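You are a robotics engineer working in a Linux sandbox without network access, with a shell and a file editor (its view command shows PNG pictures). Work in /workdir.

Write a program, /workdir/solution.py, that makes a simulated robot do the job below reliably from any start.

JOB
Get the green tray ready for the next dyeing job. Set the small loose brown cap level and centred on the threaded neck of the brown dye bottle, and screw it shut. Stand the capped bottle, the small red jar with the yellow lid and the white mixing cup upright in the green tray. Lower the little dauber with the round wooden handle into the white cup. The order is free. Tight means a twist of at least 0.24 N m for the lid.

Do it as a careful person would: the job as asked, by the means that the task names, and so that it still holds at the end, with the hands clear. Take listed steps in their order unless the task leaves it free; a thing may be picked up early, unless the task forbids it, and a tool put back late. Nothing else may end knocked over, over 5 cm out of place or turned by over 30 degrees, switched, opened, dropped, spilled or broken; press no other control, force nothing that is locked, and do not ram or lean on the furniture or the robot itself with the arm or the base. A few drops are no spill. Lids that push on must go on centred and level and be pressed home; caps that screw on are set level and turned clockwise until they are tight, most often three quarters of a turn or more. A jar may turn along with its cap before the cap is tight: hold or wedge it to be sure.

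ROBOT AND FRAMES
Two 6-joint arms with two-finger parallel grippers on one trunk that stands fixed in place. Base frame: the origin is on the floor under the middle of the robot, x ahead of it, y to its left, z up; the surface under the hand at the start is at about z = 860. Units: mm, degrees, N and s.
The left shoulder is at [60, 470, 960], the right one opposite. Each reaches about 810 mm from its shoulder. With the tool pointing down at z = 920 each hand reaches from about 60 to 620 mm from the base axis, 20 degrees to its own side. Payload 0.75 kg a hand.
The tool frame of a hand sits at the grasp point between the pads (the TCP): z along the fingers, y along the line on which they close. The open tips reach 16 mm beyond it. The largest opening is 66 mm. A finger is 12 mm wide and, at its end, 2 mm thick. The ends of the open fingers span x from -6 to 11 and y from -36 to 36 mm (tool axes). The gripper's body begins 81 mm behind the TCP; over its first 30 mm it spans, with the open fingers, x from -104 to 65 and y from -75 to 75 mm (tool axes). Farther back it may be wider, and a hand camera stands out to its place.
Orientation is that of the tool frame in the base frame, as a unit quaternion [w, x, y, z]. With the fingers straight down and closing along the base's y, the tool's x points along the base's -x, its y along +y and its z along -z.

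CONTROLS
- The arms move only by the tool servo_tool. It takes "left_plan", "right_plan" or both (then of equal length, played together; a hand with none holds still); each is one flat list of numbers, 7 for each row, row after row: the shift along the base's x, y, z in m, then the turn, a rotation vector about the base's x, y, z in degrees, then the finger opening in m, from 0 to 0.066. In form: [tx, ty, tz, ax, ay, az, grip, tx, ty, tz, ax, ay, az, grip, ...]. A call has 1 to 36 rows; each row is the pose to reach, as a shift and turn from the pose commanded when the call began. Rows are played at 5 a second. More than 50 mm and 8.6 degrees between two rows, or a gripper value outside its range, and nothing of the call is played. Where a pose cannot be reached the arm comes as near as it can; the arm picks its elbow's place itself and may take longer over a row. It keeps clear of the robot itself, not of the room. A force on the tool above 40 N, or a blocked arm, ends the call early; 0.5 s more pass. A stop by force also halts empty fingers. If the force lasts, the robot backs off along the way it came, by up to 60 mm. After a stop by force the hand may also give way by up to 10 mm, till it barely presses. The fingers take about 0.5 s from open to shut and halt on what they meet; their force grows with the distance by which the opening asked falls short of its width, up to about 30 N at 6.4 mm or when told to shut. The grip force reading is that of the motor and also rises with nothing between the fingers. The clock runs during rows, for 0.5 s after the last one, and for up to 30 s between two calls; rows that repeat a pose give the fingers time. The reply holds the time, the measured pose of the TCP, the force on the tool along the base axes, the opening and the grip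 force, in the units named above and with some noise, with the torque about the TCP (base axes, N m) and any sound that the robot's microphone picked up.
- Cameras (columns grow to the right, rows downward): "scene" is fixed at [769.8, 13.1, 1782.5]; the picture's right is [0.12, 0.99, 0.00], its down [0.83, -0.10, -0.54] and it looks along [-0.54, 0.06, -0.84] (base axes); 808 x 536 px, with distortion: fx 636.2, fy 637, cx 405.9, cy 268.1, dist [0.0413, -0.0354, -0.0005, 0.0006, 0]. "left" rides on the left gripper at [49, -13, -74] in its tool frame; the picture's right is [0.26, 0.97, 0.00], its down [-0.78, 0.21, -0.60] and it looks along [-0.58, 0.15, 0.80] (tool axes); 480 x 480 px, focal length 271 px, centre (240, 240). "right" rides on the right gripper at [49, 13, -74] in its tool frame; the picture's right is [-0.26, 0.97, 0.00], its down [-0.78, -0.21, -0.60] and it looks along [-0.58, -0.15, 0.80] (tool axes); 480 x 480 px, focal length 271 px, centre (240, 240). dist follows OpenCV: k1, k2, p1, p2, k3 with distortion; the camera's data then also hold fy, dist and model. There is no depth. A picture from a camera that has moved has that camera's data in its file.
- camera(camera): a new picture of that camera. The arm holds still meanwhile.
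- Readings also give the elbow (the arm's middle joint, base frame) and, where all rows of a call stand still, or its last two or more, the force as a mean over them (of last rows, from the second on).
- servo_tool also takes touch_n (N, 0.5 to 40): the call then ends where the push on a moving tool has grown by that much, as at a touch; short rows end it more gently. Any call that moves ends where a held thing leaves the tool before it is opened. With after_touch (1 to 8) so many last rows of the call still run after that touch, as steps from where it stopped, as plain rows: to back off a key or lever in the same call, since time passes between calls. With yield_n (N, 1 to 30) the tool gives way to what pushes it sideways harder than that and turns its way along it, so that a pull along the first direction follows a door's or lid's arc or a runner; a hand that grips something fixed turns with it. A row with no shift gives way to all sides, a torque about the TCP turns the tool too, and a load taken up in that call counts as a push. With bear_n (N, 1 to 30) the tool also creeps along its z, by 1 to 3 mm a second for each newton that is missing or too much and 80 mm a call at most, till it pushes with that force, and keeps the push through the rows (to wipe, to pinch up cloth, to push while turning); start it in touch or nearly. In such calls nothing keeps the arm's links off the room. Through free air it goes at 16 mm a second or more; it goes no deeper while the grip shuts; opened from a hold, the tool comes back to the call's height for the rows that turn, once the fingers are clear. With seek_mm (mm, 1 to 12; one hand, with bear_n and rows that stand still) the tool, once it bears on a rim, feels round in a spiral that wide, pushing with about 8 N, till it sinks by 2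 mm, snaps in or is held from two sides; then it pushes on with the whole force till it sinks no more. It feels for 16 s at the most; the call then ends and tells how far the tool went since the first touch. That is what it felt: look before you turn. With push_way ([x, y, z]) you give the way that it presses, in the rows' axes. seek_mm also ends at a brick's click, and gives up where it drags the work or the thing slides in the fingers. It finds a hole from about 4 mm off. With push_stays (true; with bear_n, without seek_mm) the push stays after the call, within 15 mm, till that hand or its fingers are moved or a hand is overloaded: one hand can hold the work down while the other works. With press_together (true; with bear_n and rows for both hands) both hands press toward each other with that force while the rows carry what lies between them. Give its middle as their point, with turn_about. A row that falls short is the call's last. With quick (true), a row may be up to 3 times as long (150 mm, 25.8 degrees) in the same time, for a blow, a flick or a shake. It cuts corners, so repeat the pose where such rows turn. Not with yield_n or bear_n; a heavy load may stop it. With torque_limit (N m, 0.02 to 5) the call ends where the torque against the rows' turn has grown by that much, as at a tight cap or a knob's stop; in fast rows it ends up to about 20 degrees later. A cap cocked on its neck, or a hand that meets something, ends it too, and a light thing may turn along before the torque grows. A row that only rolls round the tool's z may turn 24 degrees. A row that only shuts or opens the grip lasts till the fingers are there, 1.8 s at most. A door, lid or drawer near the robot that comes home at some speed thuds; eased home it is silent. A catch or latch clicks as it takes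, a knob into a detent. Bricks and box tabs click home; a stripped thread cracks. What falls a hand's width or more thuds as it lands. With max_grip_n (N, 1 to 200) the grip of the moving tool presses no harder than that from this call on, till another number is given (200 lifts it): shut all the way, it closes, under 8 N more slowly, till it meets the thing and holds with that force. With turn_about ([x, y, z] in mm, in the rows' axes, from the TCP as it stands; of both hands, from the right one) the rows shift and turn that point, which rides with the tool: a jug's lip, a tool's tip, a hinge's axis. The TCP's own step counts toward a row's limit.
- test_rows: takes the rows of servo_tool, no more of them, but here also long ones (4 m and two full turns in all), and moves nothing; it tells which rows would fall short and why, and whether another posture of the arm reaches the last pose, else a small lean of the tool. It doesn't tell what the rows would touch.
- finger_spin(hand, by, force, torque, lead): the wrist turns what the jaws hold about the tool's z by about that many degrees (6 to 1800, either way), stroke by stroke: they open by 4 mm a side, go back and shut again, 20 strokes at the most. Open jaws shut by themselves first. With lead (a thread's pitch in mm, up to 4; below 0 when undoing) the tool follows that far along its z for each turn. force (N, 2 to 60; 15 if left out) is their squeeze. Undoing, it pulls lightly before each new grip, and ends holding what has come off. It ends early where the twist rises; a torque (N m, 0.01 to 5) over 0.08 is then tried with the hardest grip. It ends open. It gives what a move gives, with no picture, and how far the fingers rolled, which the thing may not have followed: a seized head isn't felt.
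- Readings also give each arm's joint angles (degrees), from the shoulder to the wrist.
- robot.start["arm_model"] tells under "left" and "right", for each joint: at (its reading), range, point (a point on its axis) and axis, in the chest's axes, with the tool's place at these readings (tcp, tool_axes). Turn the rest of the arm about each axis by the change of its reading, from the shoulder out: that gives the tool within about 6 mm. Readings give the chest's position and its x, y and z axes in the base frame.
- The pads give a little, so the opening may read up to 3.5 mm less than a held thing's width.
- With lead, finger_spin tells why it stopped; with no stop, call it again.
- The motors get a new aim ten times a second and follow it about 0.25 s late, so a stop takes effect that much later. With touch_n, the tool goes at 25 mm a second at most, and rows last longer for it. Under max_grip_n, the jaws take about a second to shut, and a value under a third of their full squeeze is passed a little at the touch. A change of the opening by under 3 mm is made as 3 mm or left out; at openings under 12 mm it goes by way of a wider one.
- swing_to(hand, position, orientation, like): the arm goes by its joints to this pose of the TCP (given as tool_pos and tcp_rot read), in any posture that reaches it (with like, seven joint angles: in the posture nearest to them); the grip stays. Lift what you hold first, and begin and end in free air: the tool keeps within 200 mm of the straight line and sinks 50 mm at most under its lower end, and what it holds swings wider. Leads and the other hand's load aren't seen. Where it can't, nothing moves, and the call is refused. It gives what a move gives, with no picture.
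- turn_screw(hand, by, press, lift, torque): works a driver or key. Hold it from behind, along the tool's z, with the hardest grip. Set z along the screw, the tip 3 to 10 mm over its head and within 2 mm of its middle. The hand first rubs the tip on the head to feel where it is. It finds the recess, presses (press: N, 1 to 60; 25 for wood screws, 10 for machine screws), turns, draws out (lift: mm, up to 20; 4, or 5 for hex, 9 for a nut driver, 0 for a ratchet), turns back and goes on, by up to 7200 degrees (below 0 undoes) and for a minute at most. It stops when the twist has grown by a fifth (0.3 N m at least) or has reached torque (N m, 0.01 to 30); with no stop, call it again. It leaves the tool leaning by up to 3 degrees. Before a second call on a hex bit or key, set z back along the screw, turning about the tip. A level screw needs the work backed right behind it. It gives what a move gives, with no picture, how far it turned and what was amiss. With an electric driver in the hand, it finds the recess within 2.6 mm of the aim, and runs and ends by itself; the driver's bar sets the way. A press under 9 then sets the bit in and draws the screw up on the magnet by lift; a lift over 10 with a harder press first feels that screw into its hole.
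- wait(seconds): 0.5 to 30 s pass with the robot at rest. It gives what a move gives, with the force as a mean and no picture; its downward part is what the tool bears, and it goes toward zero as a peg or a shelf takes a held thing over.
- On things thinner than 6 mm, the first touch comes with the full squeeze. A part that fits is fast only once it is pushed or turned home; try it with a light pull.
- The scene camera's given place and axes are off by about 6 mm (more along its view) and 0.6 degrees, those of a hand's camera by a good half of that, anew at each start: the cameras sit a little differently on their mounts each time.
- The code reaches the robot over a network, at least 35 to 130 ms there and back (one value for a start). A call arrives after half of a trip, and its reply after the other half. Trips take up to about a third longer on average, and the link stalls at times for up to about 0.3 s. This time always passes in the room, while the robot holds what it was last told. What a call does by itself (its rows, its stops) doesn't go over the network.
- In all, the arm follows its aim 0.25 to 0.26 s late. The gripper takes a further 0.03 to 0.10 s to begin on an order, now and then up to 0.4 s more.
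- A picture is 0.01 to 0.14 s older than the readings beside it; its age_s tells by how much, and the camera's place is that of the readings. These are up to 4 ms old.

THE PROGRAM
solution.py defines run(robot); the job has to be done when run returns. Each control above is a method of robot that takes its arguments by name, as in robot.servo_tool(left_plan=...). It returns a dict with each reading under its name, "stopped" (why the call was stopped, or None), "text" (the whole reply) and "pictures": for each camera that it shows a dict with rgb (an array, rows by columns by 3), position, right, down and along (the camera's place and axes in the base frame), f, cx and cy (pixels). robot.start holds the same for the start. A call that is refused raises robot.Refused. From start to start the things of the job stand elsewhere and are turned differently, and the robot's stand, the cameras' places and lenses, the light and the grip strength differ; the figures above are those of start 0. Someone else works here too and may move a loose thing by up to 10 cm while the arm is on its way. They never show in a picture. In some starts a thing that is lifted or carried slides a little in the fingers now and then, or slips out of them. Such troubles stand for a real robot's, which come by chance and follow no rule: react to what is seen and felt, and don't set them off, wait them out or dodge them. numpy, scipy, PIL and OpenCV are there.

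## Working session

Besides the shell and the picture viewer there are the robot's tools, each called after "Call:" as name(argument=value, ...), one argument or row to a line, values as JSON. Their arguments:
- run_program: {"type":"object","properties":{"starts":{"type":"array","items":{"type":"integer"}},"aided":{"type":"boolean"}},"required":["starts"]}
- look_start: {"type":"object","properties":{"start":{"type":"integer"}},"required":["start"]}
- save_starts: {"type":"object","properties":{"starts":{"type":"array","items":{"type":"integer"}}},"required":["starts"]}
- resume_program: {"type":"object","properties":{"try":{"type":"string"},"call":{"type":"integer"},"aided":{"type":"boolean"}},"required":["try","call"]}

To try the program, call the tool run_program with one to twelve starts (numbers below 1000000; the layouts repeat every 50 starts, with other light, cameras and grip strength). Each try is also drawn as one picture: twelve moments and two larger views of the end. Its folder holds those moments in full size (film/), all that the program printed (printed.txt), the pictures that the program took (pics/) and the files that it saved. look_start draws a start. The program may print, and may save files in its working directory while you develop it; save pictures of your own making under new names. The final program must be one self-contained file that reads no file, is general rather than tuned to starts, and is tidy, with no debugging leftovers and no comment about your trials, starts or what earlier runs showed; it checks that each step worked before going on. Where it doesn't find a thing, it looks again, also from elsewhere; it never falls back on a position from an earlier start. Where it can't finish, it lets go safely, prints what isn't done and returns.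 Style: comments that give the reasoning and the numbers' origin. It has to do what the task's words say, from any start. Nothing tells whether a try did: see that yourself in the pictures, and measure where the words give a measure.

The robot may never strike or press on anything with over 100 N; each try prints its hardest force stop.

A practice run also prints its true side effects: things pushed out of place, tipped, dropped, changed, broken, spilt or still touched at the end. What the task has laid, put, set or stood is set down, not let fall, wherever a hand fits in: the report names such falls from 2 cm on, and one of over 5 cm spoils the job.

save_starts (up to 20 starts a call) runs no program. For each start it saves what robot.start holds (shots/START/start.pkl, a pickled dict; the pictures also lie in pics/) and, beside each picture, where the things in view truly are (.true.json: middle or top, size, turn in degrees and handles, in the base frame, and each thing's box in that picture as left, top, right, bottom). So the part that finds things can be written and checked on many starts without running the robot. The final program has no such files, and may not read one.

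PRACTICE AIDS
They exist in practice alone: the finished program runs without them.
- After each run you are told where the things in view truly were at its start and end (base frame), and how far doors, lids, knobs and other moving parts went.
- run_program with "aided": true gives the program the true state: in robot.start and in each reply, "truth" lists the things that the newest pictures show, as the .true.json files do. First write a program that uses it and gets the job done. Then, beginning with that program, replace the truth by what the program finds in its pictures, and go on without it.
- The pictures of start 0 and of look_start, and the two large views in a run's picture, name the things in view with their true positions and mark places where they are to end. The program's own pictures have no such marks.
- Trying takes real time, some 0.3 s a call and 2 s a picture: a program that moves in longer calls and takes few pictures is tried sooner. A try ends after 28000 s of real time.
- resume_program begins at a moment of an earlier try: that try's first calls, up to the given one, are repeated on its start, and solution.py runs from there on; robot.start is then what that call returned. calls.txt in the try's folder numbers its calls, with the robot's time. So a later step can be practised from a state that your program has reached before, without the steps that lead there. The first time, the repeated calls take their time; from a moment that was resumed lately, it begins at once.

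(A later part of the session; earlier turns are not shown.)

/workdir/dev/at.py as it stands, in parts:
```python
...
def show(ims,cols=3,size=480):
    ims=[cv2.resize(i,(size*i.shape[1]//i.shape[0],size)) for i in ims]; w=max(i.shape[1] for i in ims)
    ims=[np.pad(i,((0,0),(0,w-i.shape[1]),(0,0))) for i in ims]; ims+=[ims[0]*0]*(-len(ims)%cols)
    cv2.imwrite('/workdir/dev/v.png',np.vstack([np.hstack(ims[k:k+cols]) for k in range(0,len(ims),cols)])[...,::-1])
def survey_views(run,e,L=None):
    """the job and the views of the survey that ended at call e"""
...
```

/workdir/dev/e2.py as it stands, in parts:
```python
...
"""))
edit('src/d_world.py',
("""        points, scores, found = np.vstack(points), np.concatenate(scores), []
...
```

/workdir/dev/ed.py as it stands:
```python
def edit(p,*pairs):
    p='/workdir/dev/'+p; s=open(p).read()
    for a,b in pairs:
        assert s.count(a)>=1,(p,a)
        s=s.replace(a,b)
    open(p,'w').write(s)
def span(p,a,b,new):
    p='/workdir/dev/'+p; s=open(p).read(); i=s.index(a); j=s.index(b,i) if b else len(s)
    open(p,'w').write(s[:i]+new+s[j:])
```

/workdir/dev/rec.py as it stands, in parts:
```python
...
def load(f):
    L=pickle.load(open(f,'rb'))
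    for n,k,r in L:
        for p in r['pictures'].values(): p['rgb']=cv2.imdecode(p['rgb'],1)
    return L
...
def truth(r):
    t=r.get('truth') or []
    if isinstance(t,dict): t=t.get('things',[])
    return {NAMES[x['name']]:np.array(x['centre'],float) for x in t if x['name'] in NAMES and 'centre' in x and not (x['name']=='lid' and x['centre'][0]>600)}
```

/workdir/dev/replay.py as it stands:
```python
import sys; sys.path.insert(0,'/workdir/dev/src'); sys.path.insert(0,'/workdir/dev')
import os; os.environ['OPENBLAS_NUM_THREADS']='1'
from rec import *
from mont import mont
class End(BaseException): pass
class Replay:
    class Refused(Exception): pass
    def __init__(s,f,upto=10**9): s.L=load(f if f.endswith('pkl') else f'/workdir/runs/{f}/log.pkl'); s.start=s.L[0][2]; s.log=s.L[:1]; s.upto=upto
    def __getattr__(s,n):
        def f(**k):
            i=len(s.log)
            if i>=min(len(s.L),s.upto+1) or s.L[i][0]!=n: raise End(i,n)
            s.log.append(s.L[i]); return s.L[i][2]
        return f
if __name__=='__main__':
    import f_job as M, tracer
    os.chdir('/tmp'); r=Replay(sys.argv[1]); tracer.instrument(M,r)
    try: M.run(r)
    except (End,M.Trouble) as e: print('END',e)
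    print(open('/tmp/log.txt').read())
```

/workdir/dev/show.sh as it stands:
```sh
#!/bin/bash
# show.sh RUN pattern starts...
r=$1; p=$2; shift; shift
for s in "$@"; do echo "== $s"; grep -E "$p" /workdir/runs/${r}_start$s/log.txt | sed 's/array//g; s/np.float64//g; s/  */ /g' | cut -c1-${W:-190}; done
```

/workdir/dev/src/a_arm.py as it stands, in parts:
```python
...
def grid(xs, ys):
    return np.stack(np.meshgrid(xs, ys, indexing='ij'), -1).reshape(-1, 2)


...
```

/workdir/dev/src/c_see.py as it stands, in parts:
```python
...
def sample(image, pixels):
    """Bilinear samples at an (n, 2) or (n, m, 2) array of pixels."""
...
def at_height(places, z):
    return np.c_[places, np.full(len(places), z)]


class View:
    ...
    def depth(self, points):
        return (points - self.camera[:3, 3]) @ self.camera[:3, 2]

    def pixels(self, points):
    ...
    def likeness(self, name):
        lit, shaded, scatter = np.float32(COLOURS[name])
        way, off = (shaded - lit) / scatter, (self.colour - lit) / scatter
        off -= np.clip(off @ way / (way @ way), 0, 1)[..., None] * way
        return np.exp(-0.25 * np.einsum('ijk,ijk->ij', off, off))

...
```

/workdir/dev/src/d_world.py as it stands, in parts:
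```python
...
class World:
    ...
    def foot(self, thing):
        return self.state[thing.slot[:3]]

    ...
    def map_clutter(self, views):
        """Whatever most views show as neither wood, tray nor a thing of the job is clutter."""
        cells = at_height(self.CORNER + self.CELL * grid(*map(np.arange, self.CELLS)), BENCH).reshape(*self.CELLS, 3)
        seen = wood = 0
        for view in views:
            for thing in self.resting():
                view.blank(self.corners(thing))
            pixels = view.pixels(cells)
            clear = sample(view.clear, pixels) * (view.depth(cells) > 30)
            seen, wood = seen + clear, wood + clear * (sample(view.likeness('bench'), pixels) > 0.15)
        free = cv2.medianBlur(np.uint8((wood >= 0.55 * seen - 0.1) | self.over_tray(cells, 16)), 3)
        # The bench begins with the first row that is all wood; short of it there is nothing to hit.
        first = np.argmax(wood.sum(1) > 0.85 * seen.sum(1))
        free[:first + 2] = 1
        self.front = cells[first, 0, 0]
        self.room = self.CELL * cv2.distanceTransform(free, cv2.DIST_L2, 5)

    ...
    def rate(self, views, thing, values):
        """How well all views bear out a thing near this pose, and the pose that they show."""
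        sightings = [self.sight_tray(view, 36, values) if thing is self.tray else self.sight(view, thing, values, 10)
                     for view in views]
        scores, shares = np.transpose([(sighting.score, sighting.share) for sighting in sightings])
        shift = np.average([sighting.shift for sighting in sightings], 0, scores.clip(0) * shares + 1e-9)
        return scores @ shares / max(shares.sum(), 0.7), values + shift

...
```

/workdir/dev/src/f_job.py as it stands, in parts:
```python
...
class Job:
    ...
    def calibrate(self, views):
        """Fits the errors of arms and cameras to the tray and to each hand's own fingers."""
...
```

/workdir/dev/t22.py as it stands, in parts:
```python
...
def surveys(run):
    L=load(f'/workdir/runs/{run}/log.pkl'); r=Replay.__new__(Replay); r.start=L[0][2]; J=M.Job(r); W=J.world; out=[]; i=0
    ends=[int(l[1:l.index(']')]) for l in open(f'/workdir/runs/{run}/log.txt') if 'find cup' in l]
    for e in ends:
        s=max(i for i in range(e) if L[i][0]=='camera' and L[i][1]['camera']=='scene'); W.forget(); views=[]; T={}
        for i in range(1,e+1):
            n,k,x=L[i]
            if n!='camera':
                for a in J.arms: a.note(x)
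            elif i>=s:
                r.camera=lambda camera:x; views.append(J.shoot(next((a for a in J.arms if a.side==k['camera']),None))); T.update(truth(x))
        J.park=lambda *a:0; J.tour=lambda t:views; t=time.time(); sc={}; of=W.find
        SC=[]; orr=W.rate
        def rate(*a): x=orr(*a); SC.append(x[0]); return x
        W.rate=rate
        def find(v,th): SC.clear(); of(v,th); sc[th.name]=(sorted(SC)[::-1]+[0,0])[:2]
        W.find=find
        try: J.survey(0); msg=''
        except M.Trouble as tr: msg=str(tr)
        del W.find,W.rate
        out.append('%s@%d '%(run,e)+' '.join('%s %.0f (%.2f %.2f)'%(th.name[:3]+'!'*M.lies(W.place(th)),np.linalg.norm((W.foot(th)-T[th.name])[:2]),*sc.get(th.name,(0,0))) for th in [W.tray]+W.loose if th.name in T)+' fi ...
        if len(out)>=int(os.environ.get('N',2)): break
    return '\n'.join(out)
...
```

```bash
cd /workdir; cat > dev/t35.py <<'E'
from at import *
from multiprocessing import Pool
def one(run):
    e=int(next(l for l in open(f'/workdir/runs/{run}/log.txt') if 'find cup' in l).split(']')[0][1:])
    J,v,T=survey_views(run,e); W=J.world; J.calibrate(v)
    cells = M.at_height(W.CORNER + W.CELL * M.grid(*map(np.arange, W.CELLS)), M.BENCH).reshape(*W.CELLS, 3)
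    seen=wood=0
    for view in v:
        px=view.pixels(cells); clear=M.sample(view.clear,px)*(view.depth(cells)>30)
        seen,wood=seen+clear,wood+clear*(M.sample(view.likeness('bench'),px)>0.15)
    p=wood.sum(1)/seen.sum(1); k=int((W.foot(W.tray)[0]-220-100)/5)
    return run+' edge %d '%(100+5*k)+' '.join('%2d'%(100*x) for x in p[max(0,k-12):k])+' | '+' '.join('%2d'%(100*x) for x in p[k:k+16])
if __name__=='__main__':
    with Pool(2) as P:
        for o in P.imap(one,['027_start2%d'%k for k in range(6)]+['021_start%d'%k for k in (3,4,14,15,16,17,18,19)]): print(o)
E
dev/py t35.py
```

```text
027_start20 edge 185  3  3  3  3  3  3  3  3  5  4  4  4 |  5  6 16 51 77 78 78 79 78 78 78 77 76 73 73 75
027_start21 edge 230  6  6  6  9 10 11 13 15 17 18 16 20 | 24 21 26 59 90 90 89 88 86 85 85 84 84 83 83 83
027_start22 edge 230 12 12 12 12 13 12 17 20 20 21 25 28 | 30 31 28 40 81 87 85 83 80 78 77 74 72 72 74 76
027_start23 edge 180  4  4  4  4  5  5  5  4  4  6  5  6 |  6  6  8 13 86 93 92 91 89 88 90 90 92 92 91 91
027_start24 edge 180  9  9  8  8  6  5  4  4  4  4  4  4 |  4  5  7 14 94 94 94 93 93 94 93 93 92 89 85 83
027_start25 edge 180  4  4  4  4  4  6  6  6  5  5  5  6 | 10 15 18 68 88 87 86 83 80 79 77 77 77 75 77 78
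021_start3 edge 230  2  3  3  3  3  8  8  9  9  9  9  5 | 14 13 13 35 81 81 79 78 76 76 75 75 75 74 76 79
021_start4 edge 180  5  4  4  4  4  4  4  4  4  4  4  3 |  3  4  5 10 62 93 92 90 88 86 84 83 82 82 79 76
021_start14 edge 230  6  6  6  5  9 22 21 21 21 21 21 21 | 30 38 36 41 89 99 99 98 97 95 93 92 92 90 87 88
021_start15 edge 180  4  4  4  4  3  3  3  4  4  4  4  5 |  4  4  5 11 81 96 95 94 94 93 92 90 86 84 80 77
021_start16 edge 180  6  6  5  5  5  6  6  6  6  7  6  6 |  5  6 10 37 86 99 99 98 97 96 95 93 91 88 85 84
021_start17 edge 210  4  4  4  4  4  4  4  3  7 11 11 11 | 16 16 17 25 28 30 40 47 97 96 97 97 94 90 89 86
021_start18 edge 185 11 11 12 11 11 11 11 11 11 11 10 11 | 12 17 21 39 97 99 99 99 98 98 98 98 97 95 93 92
021_start19 edge 180  8  8  7  8  8  8  8  7  8  8  9  8 |  8  9 10 20 96 96 96 96 96 97 96 95 93 91 89 88
```

```bash
cd /workdir; cat > dev/e3.py <<'E'
from ed import *
edit('src/d_world.py',
("""        # The bench begins with the first row that is all wood; short of it there is nothing to hit.
        first = np.argmax(wood.sum(1) > 0.85 * seen.sum(1))
        free[:first + 2] = 1
""","""        # The bench begins with the first row that is mostly wood; short of it there is nothing to hit.
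        first = np.argmax(wood.sum(1) > 0.62 * seen.sum(1))
        free[:first + 3] = 1
"""),
('''        """How well all views bear out a thing near this pose, and the pose that they show."""
''','''        """How well all views bear out a thing near this pose, and the pose that they show.

        A single view is easily fooled by a look-alike, so it counts for less.
        """
'''),
("max(shares.sum(), 0.7)","max(shares.sum(), 1.4)"))
E
dev/py e3.py; sed -i "s/' fit %s %.0fs %s'%(/' front %d fit %s %.0fs %s'%(W.front,/" dev/t22.py; N=1 timeout 570 dev/py t22.py '027_start2[0-4]' '021_start1[4-9]' 021_start3
```

```text
027_start20@25 tra 3 (0.00 0.00) cup 3 (0.56 0.27) jar 1 (0.51 0.30) bot 1 (0.45 0.27) dau 3 (0.54 0.09) cap 2 (0.60 0.21) front 205 fit [1.0, 1.0] 13s 
027_start21@25 tra 4 (0.00 0.00) cup 3 (0.63 0.26) jar 4 (0.56 0.30) bot 4 (0.44 0.21) dau 4 (0.54 0.17) cap 4 (0.63 0.22) front 250 fit [0.98, 1.0] 36s 
027_start22@25 tra 2 (0.00 0.00) cup 2 (0.58 0.29) jar 2 (0.52 0.25) bot 1 (0.43 0.17) dau 1 (0.52 0.13) cap 1 (0.58 0.21) front 250 fit [1.0, 1.0] 33s 
027_start23@25 tra 2 (0.00 0.00) cup 3 (0.62 0.34) jar 0 (0.53 0.26) bot 1 (0.47 0.23) dau 2 (0.52 0.13) cap 1 (0.59 0.24) front 205 fit [1.0, 1.0] 14s 
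027_start24@26 tra 2 (0.00 0.00) cup 3 (0.59 0.35) jar 3 (0.51 0.28) bot 2 (0.45 0.20) dau 2 (0.51 0.06) cap 2 (0.56 0.20) front 205 fit [1.0, 1.0] 34s 
021_start14@25 tra 1 (0.00 0.00) cup 2 (0.63 0.28) jar 2 (0.54 0.27) bot 1 (0.47 0.15) dau 2 (0.54 0.09) cap 1 (0.62 0.19) front 250 fit [1.0, 1.0] 14s 
021_start15@25 tra 1 (0.00 0.00) cup 1 (0.63 0.28) jar 1 (0.52 0.31) bot 1 (0.45 0.23) dau 1 (0.54 0.07) cap 0 (0.61 0.20) front 200 fit [1.0, 1.0] 35s 
021_start16@25 tra 4 (0.00 0.00) cup 5 (0.60 0.30) jar 4 (0.52 0.27) bot 2 (0.48 0.26) dau 3 (0.51 0.09) cap 2 (0.59 0.22) front 200 fit [1.0, 1.0] 13s 
021_start17@26 tra 2 (0.00 0.00) cup 2 (0.60 0.28) jar 2 (0.44 0.32) bot 2 (0.45 0.16) dau 2 (0.51 0.16) cap 2 (0.60 0.20) front 250 fit [1.0, 1.0] 51s 
021_start18@25 tra 3 (0.00 0.00) cup 1 (0.63 0.34) jar 5 (0.52 0.28) bot 4 (0.45 0.25) dau 3 (0.53 0.08) cap 4 (0.62 0.23) front 205 fit [1.0, 1.0] 15s 
021_start19@25 tra 2 (0.00 0.00) cup 2 (0.60 0.30) jar 2 (0.49 0.26) bot 2 (0.45 0.21) dau 2 (0.52 0.16) cap 2 (0.57 0.20) front 200 fit [1.0, 0.96] 34s 
021_start3@25 tra 1 (0.00 0.00) cup 1 (0.59 0.22) jar 0 (0.52 0.29) bot 1 (0.45 0.20) dau 1 (0.50 0.09) cap 1 (0.58 0.19) front 255 fit [1.0, 1.0] 33s 
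```

```bash
cd /workdir; timeout 570 dev/py t19.py | grep -v tra | cut -c1-260
```

```text
     jar:l t0 l27 c3>250,20|jar:r t18 l45 c5|cup:r t0 l45 c2|dau:r t0 l100 c5|bot:r t24 l42 c4>270,-180|CAP:r r358|bot:r t12 l45 c3 12s
     jar:l t36 l45 c10|cup:r t0 l45 c2|dau:r t0 l100 c5|CAP:l r381|bot:l t6 l12 c1>250,0|bot:r t0 l81 c6 8s
     jar:l t30 l51 c13|cup:r t0 l45 c2|dau:r t0 l100 c5|bot:r t42 l42 c6>250,-160|CAP:r r363|bot:r t0 l81 c5 10s
     jar:l t0 l42 c4>300,120|jar:r t36 l45 c8|cup:r t6 l45 c3|dau:r t6 l100 c6|bot:l t0 l12 c1>340,180|CAP:l r403|bot:l t30 l45 c5 12s
     jar:r t30 l45 c11|cup:r t0 l45 c2|dau:r t0 l100 c5|bot:r t12 l42 c3>250,-200|CAP:r r330|bot:r t6 l45 c3 8s
     jar:l t36 l45 c9|cup:r t24 l45 c4|dau:r t24 l100 c7|CAP:l r422|bot:l t42 l45 c12 4s
     jar:l t0 l12 c1>250,0|jar:r t0 l45 c3|cup:r t0 l45 c2|dau:r t0 l100 c5|bot:r t24 l42 c4>270,-200|CAP:r r342|bot:r t6 l45 c3 9s
     jar:l t30 l45 c8|cup:r t12 l45 c3|dau:r t12 l100 c6|CAP:l r407|bot:l t36 l45 c9 5s
     cup:r t0 l45 c2|dau:r t0 l100 c5|bot:l t18 l12 c2>320,140|cap:r t6 l12 c1>300,0|jar:l t30 l12 c6>380,0|jar:r t24 l45 c7|CAP:l r420|bot:l t18 l12 c2>300,-20|bot:r t0 l81 c7 24s
     jar:l t24 l12 c3>250,0|jar:r t36 l45 c7|cup:r t0 l45 c2|dau:r t0 l100 c5|bot:r t12 l42 c3>250,-240|CAP:r r298|bot:r t0 l45 c2 10s
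     jar:l t36 l45 c8|cup:r t0 l45 c3|dau:r t0 l100 c5|CAP:l r388|bot:l t42 l45 c16 5s
     jar:l t48 l12 c12>470,0|jar:r t24 l51 c11|cup:r t0 l45 c2|dau:r t0 l100 c5|bot:r t0 l42 c2>250,-260|CAP:r r283|bot:r t0 l12 c1>250,-200|bot:r t0 l45 c2 12s
     cup:r t0 l45 c2|dau:r t0 l100 c5|bot:l t42 l42 c8>320,-140|jar:l t42 l45 c10|CAP:r r420|bot:r t12 l81 c13 9s
     jar:l t24 l51 c7|cup:r t0 l45 c2|dau:r t0 l100 c5|CAP:l r379|bot:l t36 l81 c9 7s
     jar:l t36 l51 c8|cup:r t12 l45 c4|dau:r t12 l100 c6|bot:l t0 l12 c1>300,200|CAP:l r361|bot:l t24 l45 c4 9s
     jar:l t24 l45 c7|cup:r t0 l45 c2|dau:r t0 l100 c5|CAP:l r352|bot:l t42 l81 c13 7s
     jar:r t30 l45 c5|cup:r t0 l45 c2|dau:r t0 l100 c5|bot:r t6 l12 c1>250,-60|CAP:r r451|bot:r t0 l45 c2 8s
     jar:l t18 l51 c5|cup:r t24 l45 c4|dau:r t24 l100 c7|bot:l t0 l12 c1>277,260|CAP:l r302|bot:l t0 l12 c1>277,200|bot:l t6 l45 c3 10s
     cup:r t0 l45 c2|dau:r t0 l100 c5|bot:r t24 l42 c4>250,-240|jar:r t30 l45 c14|CAP:r r298|bot:r t0 l81 c5 8s
     jar:l t0 l12 c1>250,0|jar:r t0 l45 c3|cup:r t0 l45 c2|dau:r t0 l100 c5|bot:r t36 l42 c5>250,-220|CAP:r r314|bot:r t0 l45 c2 10s
```

Call:
run_program(
  starts=[26,27,28,29,30,31],
  aided=true,
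)

```text
start 26: the program ran to its end; ended at 503 s after 261 calls; force stops 0; side effects: none; picture: runs/028_start26/film.png
truly, at the start (base frame, mm): leather dye bottle middle [399.0, 153.0, 924.0], turned 91.0 degrees; finished work tray top [405.0, -91.0, 863.0], turned 90.0 degrees; shoe cream jar middle [562.0, 193.0, 890.0], turned 136.0 degrees; mixing cup middle [278.0, -267.0, 898.0], turned -126.0 degrees; polish dauber middle [247.0, -54.0, 895.0], turned 140.0 degrees; lid middle [260.0, 9.0, 868.0], turned 90.0 degrees; finished work tray middle [405.0, -91.0, 872.0], turned 90.0 degrees; polish tin middle [520.0, -246.0, 872.0], turned -25.0 degrees; polish tin middle [520.0, -161.0, 872.0], turned -61.0 degrees; open polish tin middle [530.0, 39.0, 867.0], turned -90.0 degrees; polish drawer middle [385.0, 116.0, 740.0], slid to 0.0 (shut 0.0, open 336.0); brush drawer middle [385.0, -353.0, 740.0], slid to 0.0 (shut 0.0, open 336.0)
truly, at the end (base frame, mm): leather dye bottle middle [404.0, -90.0, 928.0], turned 74.0 degrees; finished work tray top [405.0, -91.0, 863.0], turned 90.0 degrees; shoe cream jar middle [405.0, -13.0, 894.0], turned 110.0 degrees; mixing cup middle [404.0, -166.0, 902.0], turned -118.0 degrees; polish dauber middle [404.0, -165.0, 903.0], turned 110.0 degrees; dusty shoe middle [551.0, 670.0, 902.0], turned -86.0 degrees; polish tin middle [520.0, -246.0, 872.0], turned -25.0 degrees; lid middle [404.0, -90.0, 988.0], turned -167.0 degrees
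truly, parts that move: polish drawer slides from 0 (shut) to 336 (open) mm: 0 at the start, 0 to 0 on the way, 0 at the end; brush drawer slides from 0 (shut) to 336 (open) mm: 0 at the start, 0 to 0 on the way, 0 at the end; sealer timer dial turns from 0 (shut) to 180 (open) degrees: 0 at the start, 0 to 0 on the way, 0 at the end; foil stamper switch turns from 0 (shut) to 70 (open) degrees: 0 at the start, 0 to 0 on the way, 0 at the end; foil stamper ram slides from 0 (shut) to 40 (open) mm: 0 at the start, 0 to 0 on the way, 0 at the end; sealer arm turns from 0 (shut) to 38 (open) degrees: -0 at the start, -0 to -0 on the way, -0 at the end; dye drawer slides from 0 (shut) to 336 (open) mm: 0 at the start, 0 to 0 on the way, 0 at the end
Done: bottle shut tight; bottle, jar and cup in the tray; dauber in the cup.

start 27: the program ran to its end; ended at 513 s after 287 calls; force stops 0; side effects: none; picture: runs/028_start27/film.png
truly, at the start (base frame, mm): leather dye bottle middle [420.0, 95.0, 924.0], turned -73.0 degrees; finished work tray top [455.0, -231.0, 863.0], turned 90.0 degrees; shoe cream jar middle [480.0, -42.0, 890.0], turned -4.0 degrees; mixing cup middle [440.0, -422.0, 898.0], turned -88.0 degrees; polish dauber middle [298.0, -232.0, 895.0], turned -104.0 degrees; finished work tray middle [455.0, -231.0, 872.0], turned 90.0 degrees; dusty shoe middle [601.0, 570.0, 902.0], turned -86.0 degrees; lid middle [310.0, -131.0, 868.0], turned 90.0 degrees; polish tin middle [570.0, -386.0, 872.0], turned -25.0 degrees; polish tin middle [570.0, -301.0, 872.0], turned -61.0 degrees; brush drawer middle [435.0, -453.0, 740.0], slid to 0.0 (shut 0.0, open 336.0); stiffened felt disc middle [735.0, 586.0, 861.0], turned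 -90.0 degrees; open polish tin middle [580.0, -101.0, 867.0], turned -90.0 degrees
truly, at the end (base frame, mm): leather dye bottle middle [454.0, -152.0, 928.0], turned -93.0 degrees; finished work tray top [455.0, -231.0, 863.0], turned 90.0 degrees; shoe cream jar middle [456.0, -229.0, 894.0], turned -18.0 degrees; mixing cup middle [455.0, -304.0, 902.0], turned -66.0 degrees; polish dauber middle [456.0, -304.0, 903.0], turned -134.0 degrees; polish tin middle [570.0, -386.0, 872.0], turned -25.0 degrees; lid middle [454.0, -152.0, 988.0], turned -146.0 degrees; finished work tray middle [455.0, -231.0, 872.0], turned 90.0 degrees; dusty shoe middle [601.0, 570.0, 902.0], turned -86.0 degrees; polish tin middle [570.0, -301.0, 872.0], turned -61.0 degrees; brush drawer middle [435.0, -453.0, 740.0], slid to 0.0 (shut 0.0, open 336.0)
truly, parts that move: brush drawer slides from 0 (shut) to 336 (open) mm: 0 at the start, 0 to 0 on the way, 0 at the end; polish drawer slides from 0 (shut) to 336 (open) mm: 0 at the start, 0 to 0 on the way, 0 at the end; sealer timer dial turns from 0 (shut) to 180 (open) degrees: 0 at the start, 0 to 0 on the way, 0 at the end; dye drawer slides from 0 (shut) to 336 (open) mm: 0 at the start, 0 to 0 on the way, 0 at the end; heel tip drawer slides from 0 (shut) to 336 (open) mm: 0 at the start, 0 to 0 on the way, 0 at the end
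Done: bottle shut tight; bottle, jar and cup in the tray; dauber in the cup.

start 28: the program ran to its end; ended at 509 s after 261 calls; force stops 0; side effects: none; picture: runs/028_start28/film.png
truly, at the start (base frame, mm): leather dye bottle middle [433.0, 125.0, 924.0], turned 46.0 degrees; finished work tray top [405.0, -54.0, 863.0], turned 90.0 degrees; shoe cream jar middle [350.0, 210.0, 890.0], turned 172.0 degrees; mixing cup middle [248.0, -169.0, 898.0], turned 119.0 degrees; polish dauber middle [277.0, -17.0, 895.0], turned -176.0 degrees; lid middle [260.0, 46.0, 868.0], turned 90.0 degrees; finished work tray middle [405.0, -54.0, 872.0], turned 90.0 degrees; open polish tin middle [530.0, 76.0, 867.0], turned -90.0 degrees; polish tin middle [520.0, -124.0, 872.0], turned -61.0 degrees; polish tin middle [520.0, -209.0, 872.0], turned -25.0 degrees; brush drawer middle [385.0, -303.0, 740.0], slid to 0.0 (shut 0.0, open 336.0)
truly, at the end (base frame, mm): leather dye bottle middle [406.0, 24.0, 928.0], turned 39.0 degrees; finished work tray top [405.0, -54.0, 863.0], turned 90.0 degrees; shoe cream jar middle [406.0, -53.0, 894.0], turned 157.0 degrees; mixing cup middle [404.0, -127.0, 902.0], turned 115.0 degrees; polish dauber middle [405.0, -126.0, 903.0], turned 158.0 degrees; polish tin middle [520.0, -209.0, 872.0], turned -25.0 degrees; dusty shoe middle [551.0, 720.0, 902.0], turned -86.0 degrees
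truly, parts that move: brush drawer slides from 0 (shut) to 336 (open) mm: 0 at the start, 0 to 0 on the way, 0 at the end; sealer timer dial turns from 0 (shut) to 180 (open) degrees: 0 at the start, 0 to 0 on the way, 0 at the end; polish drawer slides from 0 (shut) to 336 (open) mm: 0 at the start, 0 to 0 on the way, 0 at the end; sealer arm turns from 0 (shut) to 38 (open) degrees: -0 at the start, -0 to -0 on the way, -0 at the end
Done: bottle shut tight; bottle, jar and cup in the tray; dauber in the cup.

start 29: the program ran to its end; ended at 572 s after 287 calls; force stops 0; side effects: none; picture: runs/028_start29/film.png
truly, at the start (base frame, mm): leather dye bottle middle [374.0, 245.0, 924.0], turned 79.0 degrees; finished work tray top [405.0, -72.0, 863.0], turned 90.0 degrees; shoe cream jar middle [486.0, 141.0, 890.0], turned 80.0 degrees; mixing cup middle [255.0, -237.0, 898.0], turned 174.0 degrees; polish dauber middle [230.0, -90.0, 895.0], turned 142.0 degrees; lid middle [260.0, 28.0, 868.0], turned 90.0 degrees; finished work tray middle [405.0, -72.0, 872.0], turned 90.0 degrees; polish tin middle [520.0, -227.0, 872.0], turned -25.0 degrees; polish tin middle [520.0, -142.0, 872.0], turned -61.0 degrees; open polish tin middle [530.0, 58.0, 867.0], turned -90.0 degrees; polish drawer middle [385.0, 66.0, 740.0], slid to 0.0 (shut 0.0, open 336.0)
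truly, at the end (base frame, mm): leather dye bottle middle [405.0, -69.0, 928.0], turned 53.0 degrees; finished work tray top [405.0, -72.0, 863.0], turned 90.0 degrees; shoe cream jar middle [405.0, 10.0, 894.0], turned 64.0 degrees; mixing cup middle [398.0, -147.0, 902.0], turned -173.0 degrees; polish dauber middle [399.0, -146.0, 903.0], turned 116.0 degrees; dusty shoe middle [551.0, 620.0, 902.0], turned -86.0 degrees; brush drawer middle [385.0, -403.0, 740.0], slid to 0.0 (shut 0.0, open 336.0); buckle drawer middle [385.0, 534.0, 740.0], slid to 0.0 (shut 0.0, open 336.0); polish tin middle [520.0, -227.0, 872.0], turned -25.0 degrees; lid middle [405.0, -69.0, 988.0], turned -167.0 degrees
truly, parts that move: polish drawer slides from 0 (shut) to 336 (open) mm: 0 at the start, 0 to 0 on the way, 0 at the end; brush drawer slides from 0 (shut) to 336 (open) mm: 0 at the start, 0 to 0 on the way, 0 at the end; buckle drawer slides from 0 (shut) to 336 (open) mm: 0 at the start, 0 to 0 on the way, 0 at the end; sealer timer dial turns from 0 (shut) to 180 (open) degrees: 0 at the start, 0 to 0 on the way, 0 at the end; dye drawer slides from 0 (shut) to 336 (open) mm: 0 at the start, 0 to 0 on the way, 0 at the end
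Looking again: the cup is not seen where it should be.
Done: bottle shut tight; bottle, jar and cup in the tray; dauber in the cup.

start 30: the program ran to its end; ended at 811 s after 343 calls; force stops 0; side effects: none; picture: runs/028_start30/film.png
truly, at the start (base frame, mm): leather dye bottle middle [357.0, 13.0, 924.0], turned 97.0 degrees; finished work tray top [405.0, -205.0, 863.0], turned 90.0 degrees; shoe cream jar middle [455.0, -15.0, 890.0], turned 88.0 degrees; mixing cup middle [359.0, -426.0, 898.0], turned 4.0 degrees; polish dauber middle [297.0, -265.0, 895.0], turned 37.0 degrees; dusty shoe middle [551.0, 620.0, 902.0], turned -86.0 degrees; finished work tray middle [405.0, -205.0, 872.0], turned 90.0 degrees; polish tin middle [520.0, -360.0, 872.0], turned -25.0 degrees; polish tin middle [520.0, -275.0, 872.0], turned -61.0 degrees; lid middle [260.0, -105.0, 868.0], turned 90.0 degrees; brush drawer middle [385.0, -403.0, 740.0], slid to 0.0 (shut 0.0, open 336.0); stiffened felt disc middle [685.0, 636.0, 861.0], turned -90.0 degrees; card holder middle [730.0, 400.0, 862.0], turned -95.0 degrees; stiffened felt disc middle [685.0, 698.0, 861.0], turned -90.0 degrees
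truly, at the end (base frame, mm): leather dye bottle middle [403.0, -202.0, 928.0], turned 29.0 degrees; finished work tray top [405.0, -205.0, 863.0], turned 90.0 degrees; shoe cream jar middle [404.0, -124.0, 894.0], turned 82.0 degrees; mixing cup middle [400.0, -277.0, 902.0], turned 32.0 degrees; polish dauber middle [400.0, -275.0, 903.0], turned 19.0 degrees; lid middle [403.0, -202.0, 988.0], turned 163.0 degrees; polish tin middle [520.0, -360.0, 872.0], turned -25.0 degrees; finished work tray middle [405.0, -205.0, 872.0], turned 90.0 degrees; polish tin middle [520.0, -275.0, 872.0], turned -61.0 degrees
truly, parts that move: brush drawer slides from 0 (shut) to 336 (open) mm: 0 at the start, 0 to 0 on the way, 0 at the end; sealer timer dial turns from 0 (shut) to 180 (open) degrees: 0 at the start, 0 to 0 on the way, 0 at the end; polish drawer slides from 0 (shut) to 336 (open) mm: 0 at the start, 0 to 0 on the way, 0 at the end; dye drawer slides from 0 (shut) to 336 (open) mm: 0 at the start, 0 to 0 on the way, 0 at the end
Looking again: the fingers are 35 mm apart: they do not hold the bottle.
Looking again: the right arm did not arrive: stopped in row 4 (right hand): the held thing left the tool; the commanded pose is now the measured one.
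Looking again: the bottle is not seen where it should be.
Done: bottle shut tight; bottle, jar and cup in the tray; dauber in the cup.

start 31: the program ran to its end; ended at 492 s after 264 calls; force stops 0; side effects: none; picture: runs/028_start31/film.png
truly, at the start (base frame, mm): leather dye bottle middle [300.0, 171.0, 924.0], turned -96.0 degrees; finished work tray top [405.0, -123.0, 863.0], turned 90.0 degrees; shoe cream jar middle [460.0, 101.0, 890.0], turned 152.0 degrees; mixing cup middle [305.0, -332.0, 898.0], turned -160.0 degrees; polish dauber middle [243.0, -176.0, 895.0], turned 18.0 degrees; finished work tray middle [405.0, -123.0, 872.0], turned 90.0 degrees; polish tin middle [520.0, -278.0, 872.0], turned -25.0 degrees; polish tin middle [520.0, -193.0, 872.0], turned -61.0 degrees; dusty shoe middle [551.0, 670.0, 902.0], turned -86.0 degrees; lid middle [260.0, -23.0, 868.0], turned 90.0 degrees; buckle drawer middle [384.0, 585.0, 740.0], slid to 0.0 (shut 0.0, open 336.0); brush drawer middle [385.0, -353.0, 740.0], slid to 0.0 (shut 0.0, open 336.0); faded bag flap middle [650.0, 260.0, 862.0], turned -90.0 degrees; card holder middle [730.0, 450.0, 862.0], turned -95.0 degrees; open polish tin middle [530.0, 7.0, 867.0], turned -90.0 degrees; button pack middle [670.0, -243.0, 863.0], turned -91.0 degrees
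truly, at the end (base frame, mm): leather dye bottle middle [403.0, -122.0, 928.0], turned -103.0 degrees; finished work tray top [405.0, -123.0, 863.0], turned 90.0 degrees; shoe cream jar middle [405.0, -42.0, 894.0], turned 138.0 degrees; mixing cup middle [400.0, -198.0, 902.0], turned -145.0 degrees; polish dauber middle [402.0, -195.0, 903.0], turned 8.0 degrees; polish tin middle [520.0, -278.0, 872.0], turned -25.0 degrees; lid middle [403.0, -122.0, 988.0], turned -168.0 degrees; dusty shoe middle [551.0, 670.0, 902.0], turned -86.0 degrees; buckle drawer middle [384.0, 585.0, 740.0], slid to 0.0 (shut 0.0, open 336.0); brush drawer middle [385.0, -353.0, 740.0], slid to 0.0 (shut 0.0, open 336.0); polish tin middle [520.0, -193.0, 872.0], turned -61.0 degrees
truly, parts that move: buckle drawer slides from 0 (shut) to 336 (open) mm: 0 at the start, 0 to 0 on the way, 0 at the end; brush drawer slides from 0 (shut) to 336 (open) mm: 0 at the start, 0 to 0 on the way, 0 at the end; polish drawer slides from 0 (shut) to 336 (open) mm: 0 at the start, 0 to 0 on the way, 0 at the end; sealer timer dial turns from 0 (shut) to 180 (open) degrees: 0 at the start, 0 to 0 on the way, 0 at the end
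Done: bottle shut tight; bottle, jar and cup in the tray; dauber in the cup.
```

```bash
cd /workdir; W=150 dev/show.sh 028 'STEP|TROUBLE in (follow|check|next|seat|survey|feel|look)|find (bottle)|load (bottle)|roll|lower' 30 | tail -42; for s in 20 21 22 23 24 25; do dev/show.sh 027 'roll|neck' $s | awk '/==/{printf "%s ",$2} /neck/{n++} /roll/{printf "%s ",$3; m=$0} END{sub(/.* M /,"",m); print " seat tries",n-1, substr(m,1,22)}'; done;  for s in 26 27 28 29 30 31; do dev/show.sh 028 'roll|neck' $s | awk '/==/{printf "%s ",$2} /neck/{n++} /roll/{printf "%s ",$3; m=$0} END{sub(/.* M /,"",m); print " seat tries",n-1, substr(m,1,22)}'; done
```

```text
== 30
[25] find bottle True [360.8 15.3 860. ] [357. 13. 924.] [0.44, 0.23]
[25] STEP ('cup', 'right', 0, (0, 0), ([ 407.3, -279.2, 863. ]), 3, (972.9999317632077))
[51] lower [ 0.2 0.9 9.6 0.3 -0. -0.2] F [-5.7 -2.4 9. ] [ 402. -275. 902.]
[54] STEP ('dauber', 'right', 0, (0, 0), ([ 405. , -273.7, 870. ]), 5, (1013.9999179553249))
[75] lower [ 1.3 0.7 11.4 0.6 -0.1 0. ] F [-2.1 -1.4 6. ] [ 403. -274. 903.]
[78] STEP ('bottle', 'right', 24, (0, 0), ([ 270., -220., 860.]), 4, (972.0000801146731))
[87] TROUBLE in feel_load the fingers are 35 mm apart: they do not hold the bottle
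[113] find bottle True [357.5 11.6 860. ] [354. 11. 924.] [0.43, 0.24]
[113] STEP ('bottle', 'right', 24, (0, 0), ([ 270., -220., 860.]), 4, (972.0001223716863))
[126] TROUBLE in follow the right arm did not arrive: stopped in row 4 (right hand): the held thing left the tool; the commanded pose is now the measu
[152] find bottle True [362.5 15.6 860. ] [355. 10. 924.] [0.4, 0.25]
[152] STEP ('bottle', 'right', 24, (0, 0), ([ 270., -220., 860.]), 4, (972.0))
[154] TROUBLE in look the bottle is not seen where it should be
[178] find bottle True [350.7 9.4 860. ] [341. 5. 924.] [0.42, 0.24]
[178] STEP ('bottle', 'right', 24, (0, 0), ([ 270., -220., 860.]), 4, (972.0))
[188] load bottle 0.28 [-2.9 -0.7 -5. -0.5 2.2]
[190] load bottle 0.35 [-4.6 -1. -3.4 -0.4 1.3]
[192] load bottle 0.36 [-5.6 -1.2 -3.6 -0.4 0.6]
[194] load bottle 0.37 [-5.8 -1.3 -2.5 -0.5 0.1]
[196] load bottle 0.34 [-5.8 -1.3 -2.6 -0.5 0.2]
[203] lower [ 1.8 1.1 10.7 0.8 -0.2 0. ] F [-0.7 -5.7 5.5] [ 265. -220. 924.]
[206] STEP ('jar', 'right', 24, (0, 0), ([ 409.3, -124. , 863. ]), 13, (937.9968464562737))
[228] lower [ 1.3 0.8 11.8 0.4 0. 0.1] F [-5.1 -3.7 1.7] [ 404. -123. 894.]
[231] STEP ('right', -30)
[256] lower [ 0.3 0. 4.5 0.5 -0.1 -0.1] F [ 0.2 0.9 13.3] [ 265. -220. 987.]
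[259] STEP ('right', 0)
[278] roll 181 [ 269.6 -220.5 992.7 2.8 32.5 1.8] [ 261. -224. 985.] M [0.15, 0.0, 0.02] F [ 3.6 0.9 -1.1] None
[280] roll -182 [ 266.5 -221.9 993.7 0.6 -147.4 -0. ] [ 262. -223. 985.] M [0.16, -0.23, 0.01] F [-6.4 -8. -4.9] None
[282] roll 82 [ 267.2 -219.4 993.2 1.9 -65.1 -0.5] [ 262. -223. 984.] M [0.16, -0.27, -0.14] F [-4.1 -3.1 -0.5] stopped in row 16 (right hand): the to
[288] STEP ('bottle', 'right', 0, (0, -30), ([ 409.1, -202.1, 863. ]), 5, (1022.9986532153465))
[301] load bottle 0.28 [ 2.1 -0.4 -2. -0.4 0.2]
[303] load bottle 0.27 [ 2.1 -0.6 -2. -0.5 0.2]
[305] load bottle 0.29 [ 2.1 -0.7 -1.9 -0.6 0.2]
[307] load bottle 0.28 [ 2. -0.7 -1.8 -0.6 0.2]
[309] load bottle 0.29 [ 2.1 -0.8 -1.7 -0.6 0.2]
[316] lower [ 1.5 0.5 10.8 0.8 -0.1 0.2] F [ 6.1 5.8 10.2] [ 403. -202. 928.]
[343] find bottle True [ 406.5 -200.8 863. ] [ 403. -202. 928.] [0.39, 0.23]
20 180 -179 85  seat tries 1 [0.28, 0.24, -0.21] F 
21 180 -181 84  seat tries 2 [0.1, 0.17, -0.07] F [
22 180 -180 82  seat tries 1 [0.08, -0.14, -0.26] F
23 180 -179 84  seat tries 2 [0.15, -0.18, -0.22] F
24 180 -179 101  seat tries 2 [0.2, 0.06, -0.14] F [
25 180 -179 84  seat tries 6 [0.05, -0.02, -0.45] F
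26 178 -176 84  seat tries 1 [0.18, 0.08, -0.31] F 
27 180 -179 81  seat tries 2 [0.11, 0.09, -0.22] F 
28 179 -177 87  seat tries 1 [0.08, 0.16, -0.14] F 
29 179 -178 85  seat tries 1 [0.02, 0.03, -0.24] F 
30 181 -182 82  seat tries 1 [0.16, -0.27, -0.14] F
31 180 -180 87  seat tries 1 [-0.13, -0.02, -0.23] 
```

```bash
cd /workdir; W=200 dev/show.sh 028 '^\[(7[89]|8[0-9]|11[3-9]|12[0-7]|15[2-4]|17[89]|18[0-8])\]' 30 | grep -v find; cat > dev/t33.py <<'E'
from at import *
L=load('/workdir/runs/028_start30/log.pkl'); ims=[]
print(L[282][2]['stopped'])
for i in [*range(79,89),*range(114,128)]:
    n,k,r=L[i]; t=truth(r)
    if n=='camera':
        if k['camera']=='right': ims.append(r['pictures'][k['camera']]['rgb'])
    else: print(i,r['right_tool_pos'],r['right_width'],r['right_ft_force'],t.get('bottle'))
show(ims[:4],4,400)
E
dev/py t33.py
```

```text
== 30
[78] look ('dauber', ([ 403.4, -273.8, 870. ]), ([ 400., -276., 903.]))
[78] STEP ('bottle', 'right', 24, (0, 0), ([ 270., -220., 860.]), 4, (972.0000801146731))
[80] look ('bottle', ([361.4, 15. , 860. ]), ([357., 13., 924.]))
[82] settle right [353.9 2.9 974.5 24. 0. 0. ] miss [-0.3 -1.1 -0.7 0.1 -0. 0.1] F [-4.9 -9. -4.1]
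[83] look ('bottle', ([361.4, 15. , 860. ]), ([357., 13., 924.]))
[84] settle right [361.4 15. 930. 24. 0. 0. ] miss [0.2 0.1 1.1 0.1 0.1 0. ] F [-0.4 -2.7 -0.9]
[85] grip right (0,) 50.0 [361.6 15. 931.1 24.1 0.1 0. ]
[87] TROUBLE in feel_load the fingers are 35 mm apart: they do not hold the bottle
[88] grip right (66.0,) 66.0 [361.3 14.5 977.2 24.6 0. -0.2]
[113] STEP ('bottle', 'right', 24, (0, 0), ([ 270., -220., 860.]), 4, (972.0001223716863))
[115] look ('bottle', ([357.3, 12.8, 860. ]), ([354., 11., 924.]))
[117] settle right [349.8 0.7 974.5 24. 0. 0. ] miss [ 1.3 0.6 1.6 0.4 -0.2 -0.1] F [5.3 9.2 4.8]
[118] look ('bottle', ([357.3, 12.8, 860. ]), ([354., 11., 924.]))
[123] settle right [357.3 12.8 930. 24. 0. 0. ] miss [-0. -1.1 -2.4 -0.2 -0.1 0. ] F [ 1.4 3. -1.1]
[124] grip right (0,) 49.2 [357.5 11.3 927.6 23.7 -0.1 0.1]
[126] TROUBLE in follow the right arm did not arrive: stopped in row 4 (right hand): the held thing left the tool; the commanded pose is now the measured one
[127] grip right (66.0,) 65.8 [357.9 11.3 981.6 25. -0. 0. ]
[152] STEP ('bottle', 'right', 24, (0, 0), ([ 270., -220., 860.]), 4, (972.0))
[154] TROUBLE in look the bottle is not seen where it should be
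[178] STEP ('bottle', 'right', 24, (0, 0), ([ 270., -220., 860.]), 4, (972.0))
[180] look ('bottle', ([346.6, 10.6, 860. ]), ([339., 5., 924.]))
[182] settle right [339.3 -1.6 974.5 24. 0. 0. ] miss [-1.1 -2. -0.8 -0.4 -0.2 0.3] F [-5. -8.8 -4.1]
[183] look ('bottle', ([346.6, 10.6, 860. ]), ([337., 4., 924.]))
[184] settle right [346.6 10.6 930. 24. 0. 0. ] miss [-1.4 0.1 -0.6 0.2 0.2 -0.1] F [ -6.5 -10.7 -4.1]
[185] grip right (0,) 50.5 [346.3 11.2 930.8 24.3 0.2 -0.1]
[188] load bottle 0.28 [-2.9 -0.7 -5. -0.5 2.2]
stopped in row 16 (right hand): the torque grew by the amount asked; the commanded pose is now the measured one
79 [342.4, -12.8, 1012.3] 66.0 [-6.5, -11.0, -6.7] [357.  13. 924.]
82 [348.7, -0.5, 970.8] 66.0 [-4.9, -9.0, -4.1] [357.  13. 924.]
84 [356.5, 12.4, 928.0] 66.0 [-0.4, -2.7, -0.9] [357.  13. 924.]
85 [356.5, 12.3, 928.0] 50.0 [0.8, 1.1, -0.4] [356.  13. 924.]
86 [356.9, 14.5, 963.4] 44.5 [3.0, 5.0, 0.1] [354.  11. 924.]
87 [356.3, 12.6, 973.9] 35.0 [-4.7, -6.0, -3.3] [354.  10. 924.]
88 [356.3, 12.4, 974.1] 66.0 [-3.9, -4.3, -2.7] [354.  11. 924.]
114 [338.2, -15.1, 1005.6] 66.0 [-5.7, -9.3, -6.0] [354.  11. 924.]
117 [347.1, -0.9, 972.9] 66.0 [5.3, 9.2, 4.8] [354.  11. 924.]
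119 [351.4, 7.4, 925.1] 66.0 [-6.8, -9.5, -4.1] [354.  11. 924.]
120 [353.5, 12.1, 928.6] 66.0 [0.6, 1.4, 0.4] [354.  11. 924.]
121 [352.5, 8.9, 922.6] 66.0 [-2.1, -5.6, -4.9] [354.  11. 924.]
122 [353.4, 11.9, 928.8] 66.0 [5.8, 8.8, 1.7] [354.  11. 924.]
123 [353.2, 9.0, 924.4] 66.0 [1.4, 3.0, -1.1] [354.  11. 924.]
124 [353.5, 8.5, 924.4] 49.2 [5.5, 9.0, 1.0] [354.  10. 924.]
125 [354.3, 11.2, 961.9] 49.2 [6.3, 12.5, -0.6] [355.  12. 962.]
126 [353.7, 9.3, 978.1] 26.0 [-0.6, -2.4, -0.9] [360.  19. 925.]
127 [353.8, 9.3, 978.3] 65.8 [-2.6, -2.5, -0.8] [359.  16. 924.]
```

View /workdir/dev/v.png

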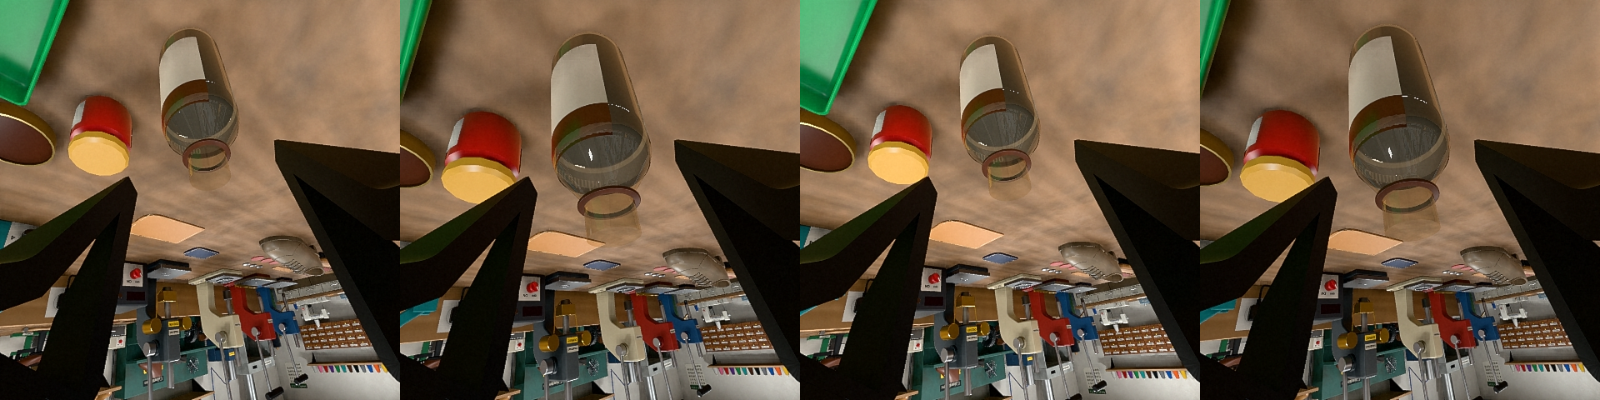

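```bash
cd /workdir; grep -h "roll" runs/028_start28/log.txt runs/027_start21/log.txt | cut -c1-60; cat > solution.py <<'E'
import numpy as np
def run(robot):
    import os
    h='left' if robot.start['left_width']<35 else 'right'
    def show(r,k):
        t={x['name']:x.get('yaw') for x in r['truth'] if x['name'] in('lid','leather dye bottle') and x['centre'][0]<600}
        print(k,r[h+'_joint angles'][6],'Mz',r[h+'_moment'][2],t['lid']-t['leather dye bottle'],t['leather dye bottle'])
    show(robot.wait(seconds=1),'rest')
    for k in range(3): show(robot.servo_tool(**{h+'_plan':[0,0,0,0,0,0.7,0]*3}),'back')
    for k in range(14):
        r=robot.servo_tool(**{h+'_plan':[0,0,0,0,0,-1.0,0]*3}); show(r,k)
        if abs(r[h+'_moment'][2])>0.75: break
E
```

```text
[194]   roll 179 [265.8 178.4 995.4  -1.8 142.3  -0.7] [267.
[196]   roll -177 [268.  178.7 989.1  -0.7 -35.2  -0.2] [267
[198]   roll 87 [265.8 181.3 990.9  -1.9  50.8   0.8] [268. 
[240]   roll 180 [ 328.  -232.4  992.5    2.6   20.7    0.9]
[242]   roll -181 [ 327.9 -234.   994.3    0.6 -159.    -0.2
[244]   roll 84 [ 328.  -232.4  993.4    1.8  -75.2   -0.6] 
```

Call:
resume_program(
  try="028_start28",
  call=198,
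  aided=true,
)

```text
start 28: the program ran to its end; ended at 403 s after 18 calls; force stops 0; side effects: dye bottle is still touched; dye bottle/cap is still touched; picture: runs/029_start28/film.png
truly, at the start (base frame, mm): leather dye bottle middle [433.0, 125.0, 924.0], turned 46.0 degrees; finished work tray top [405.0, -54.0, 863.0], turned 90.0 degrees; shoe cream jar middle [350.0, 210.0, 890.0], turned 172.0 degrees; mixing cup middle [248.0, -169.0, 898.0], turned 119.0 degrees; polish dauber middle [277.0, -17.0, 895.0], turned -176.0 degrees; lid middle [260.0, 46.0, 868.0], turned 90.0 degrees; finished work tray middle [405.0, -54.0, 872.0], turned 90.0 degrees; open polish tin middle [530.0, 76.0, 867.0], turned -90.0 degrees; polish tin middle [520.0, -124.0, 872.0], turned -61.0 degrees; polish tin middle [520.0, -209.0, 872.0], turned -25.0 degrees; brush drawer middle [385.0, -303.0, 740.0], slid to 0.0 (shut 0.0, open 336.0)
truly, at the end (base frame, mm): leather dye bottle middle [265.0, 179.0, 927.0], turned 36.0 degrees; shoe cream jar middle [406.0, -53.0, 894.0], turned 157.0 degrees; mixing cup middle [404.0, -127.0, 902.0], turned 115.0 degrees; polish dauber middle [405.0, -126.0, 903.0], turned 158.0 degrees; lid middle [267.0, 182.0, 987.0], turned -165.0 degrees; finished work tray middle [405.0, -54.0, 872.0], turned 90.0 degrees; open polish tin middle [530.0, 76.0, 867.0], turned -90.0 degrees; polish tin middle [520.0, -124.0, 872.0], turned -61.0 degrees; faded bag flap middle [650.0, 310.0, 862.0], turned -90.0 degrees; button pack middle [670.0, 16.0, 863.0], turned -91.0 degrees
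truly, parts that move: brush drawer slides from 0 (shut) to 336 (open) mm: 0 at the start, 0 to 0 on the way, 0 at the end; sealer timer dial turns from 0 (shut) to 180 (open) degrees: 0 at the start, 0 to 0 on the way, 0 at the end; heel tip drawer slides from 0 (shut) to 336 (open) mm: 0 at the start, 0 to 0 on the way, 0 at the end
rest -51.8 Mz -0.16 -195.0 35.0
back -51.6 Mz -0.36 -195.0 35.0
back -51.2 Mz -0.44 -195.0 36.0
back -50.9 Mz -0.49 -195.0 36.0
0 -50.9 Mz -0.25 -195.0 36.0
1 -51.1 Mz -0.02 -195.0 36.0
2 -51.4 Mz 0.21 -196.0 36.0
3 -51.6 Mz 0.35 -196.0 36.0
4 -52.3 Mz 0.48 -196.0 36.0
5 -52.9 Mz 0.52 -197.0 36.0
6 -53.9 Mz 0.56 -197.0 36.0
7 -55.2 Mz 0.53 -198.0 36.0
8 -56.1 Mz 0.55 -198.0 36.0
9 -57.2 Mz 0.54 -199.0 36.0
10 -57.9 Mz 0.57 -199.0 36.0
11 -59.2 Mz 0.54 -200.0 36.0
12 -59.9 Mz 0.57 -200.0 36.0
13 -60.8 Mz 0.55 -201.0 36.0
```

```bash
cd /workdir; cat > solution.py <<'E'
import numpy as np
def run(robot):
    h='left' if robot.start['left_width']<35 else 'right'
    def show(r,k):
        t={x['name']:x.get('yaw') for x in r['truth'] if x['name'] in('lid','leather dye bottle') and x['centre'][0]<600}
        print(k,r[h+'_joint angles'][6],r[h+'_moment'][2],t['lid']-t['leather dye bottle'],end=' | ')
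    robot.servo_tool(**{h+'_plan':[0,0,0,0,0,0,0.044]*3})
    for k in range(6): show(robot.servo_tool(**{h+'_plan':[0,0,0,0,0,1.0,0.044]*3}),'b')
    print()
    for k in range(6): show(robot.servo_tool(**{h+'_plan':[0,0,0,0,0,-1.0,0.044]*3}),'f')
    print()
    show(robot.servo_tool(**{h+'_plan':[0,0,0,0,0,0,0]*3}),'grip')
    for k in range(22):
        r=robot.servo_tool(**{h+'_plan':[0,0,0,0,0,-1.0 if k<8 else -4,0]*3}); show(r,k)
        for l in r['text'].splitlines():
            if 'ound' in l or 'crack' in l: print(l)
    print(r[h+'_grasp_force'])
E
python3 - <<'E'
import pickle,glob
o=[]
for f in sorted(glob.glob('/workdir/runs/02[0178]_start*/log.pkl')):
    L=pickle.load(open(f,'rb'))
    for n,k,r in L:
        if 'torque' in (r.get('stopped') or ''):
            h='left' if 'left_plan' in k else 'right'; o.append((f.split('start')[1][:2],r[h+'_grasp_force'],r[h+'_width']))
print(o)
E
```

```text
[('10', 33.1, 27.7), ('12', 32.9, 28.5), ('13', 28.4, 28.1), ('6/', 26.5, 28.4), ('8/', 32.9, 27.9), ('14', 33.2, 28.5), ('15', 25.8, 28.2), ('16', 29.7, 28.5), ('18', 33.0, 28.1), ('19', 32.9, 28.1), ('3/', 32.8, 28.0), ('4/', 32.7, 28.6), ('20', 29.0, 28.0), ('21', 28.4, 28.1), ('22', 32.5, 28.6), ('23', 25.2, 28.5), ('24', 32.9, 28.4), ('25', 32.6, 28.6), ('26', 32.7, 28.0), ('27', 29.8, 28.2), ('28', 33.5, 28.1), ('29', 29.0, 28.1), ('30', 20.9, 28.2), ('31', 33.1, 28.1)]
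```

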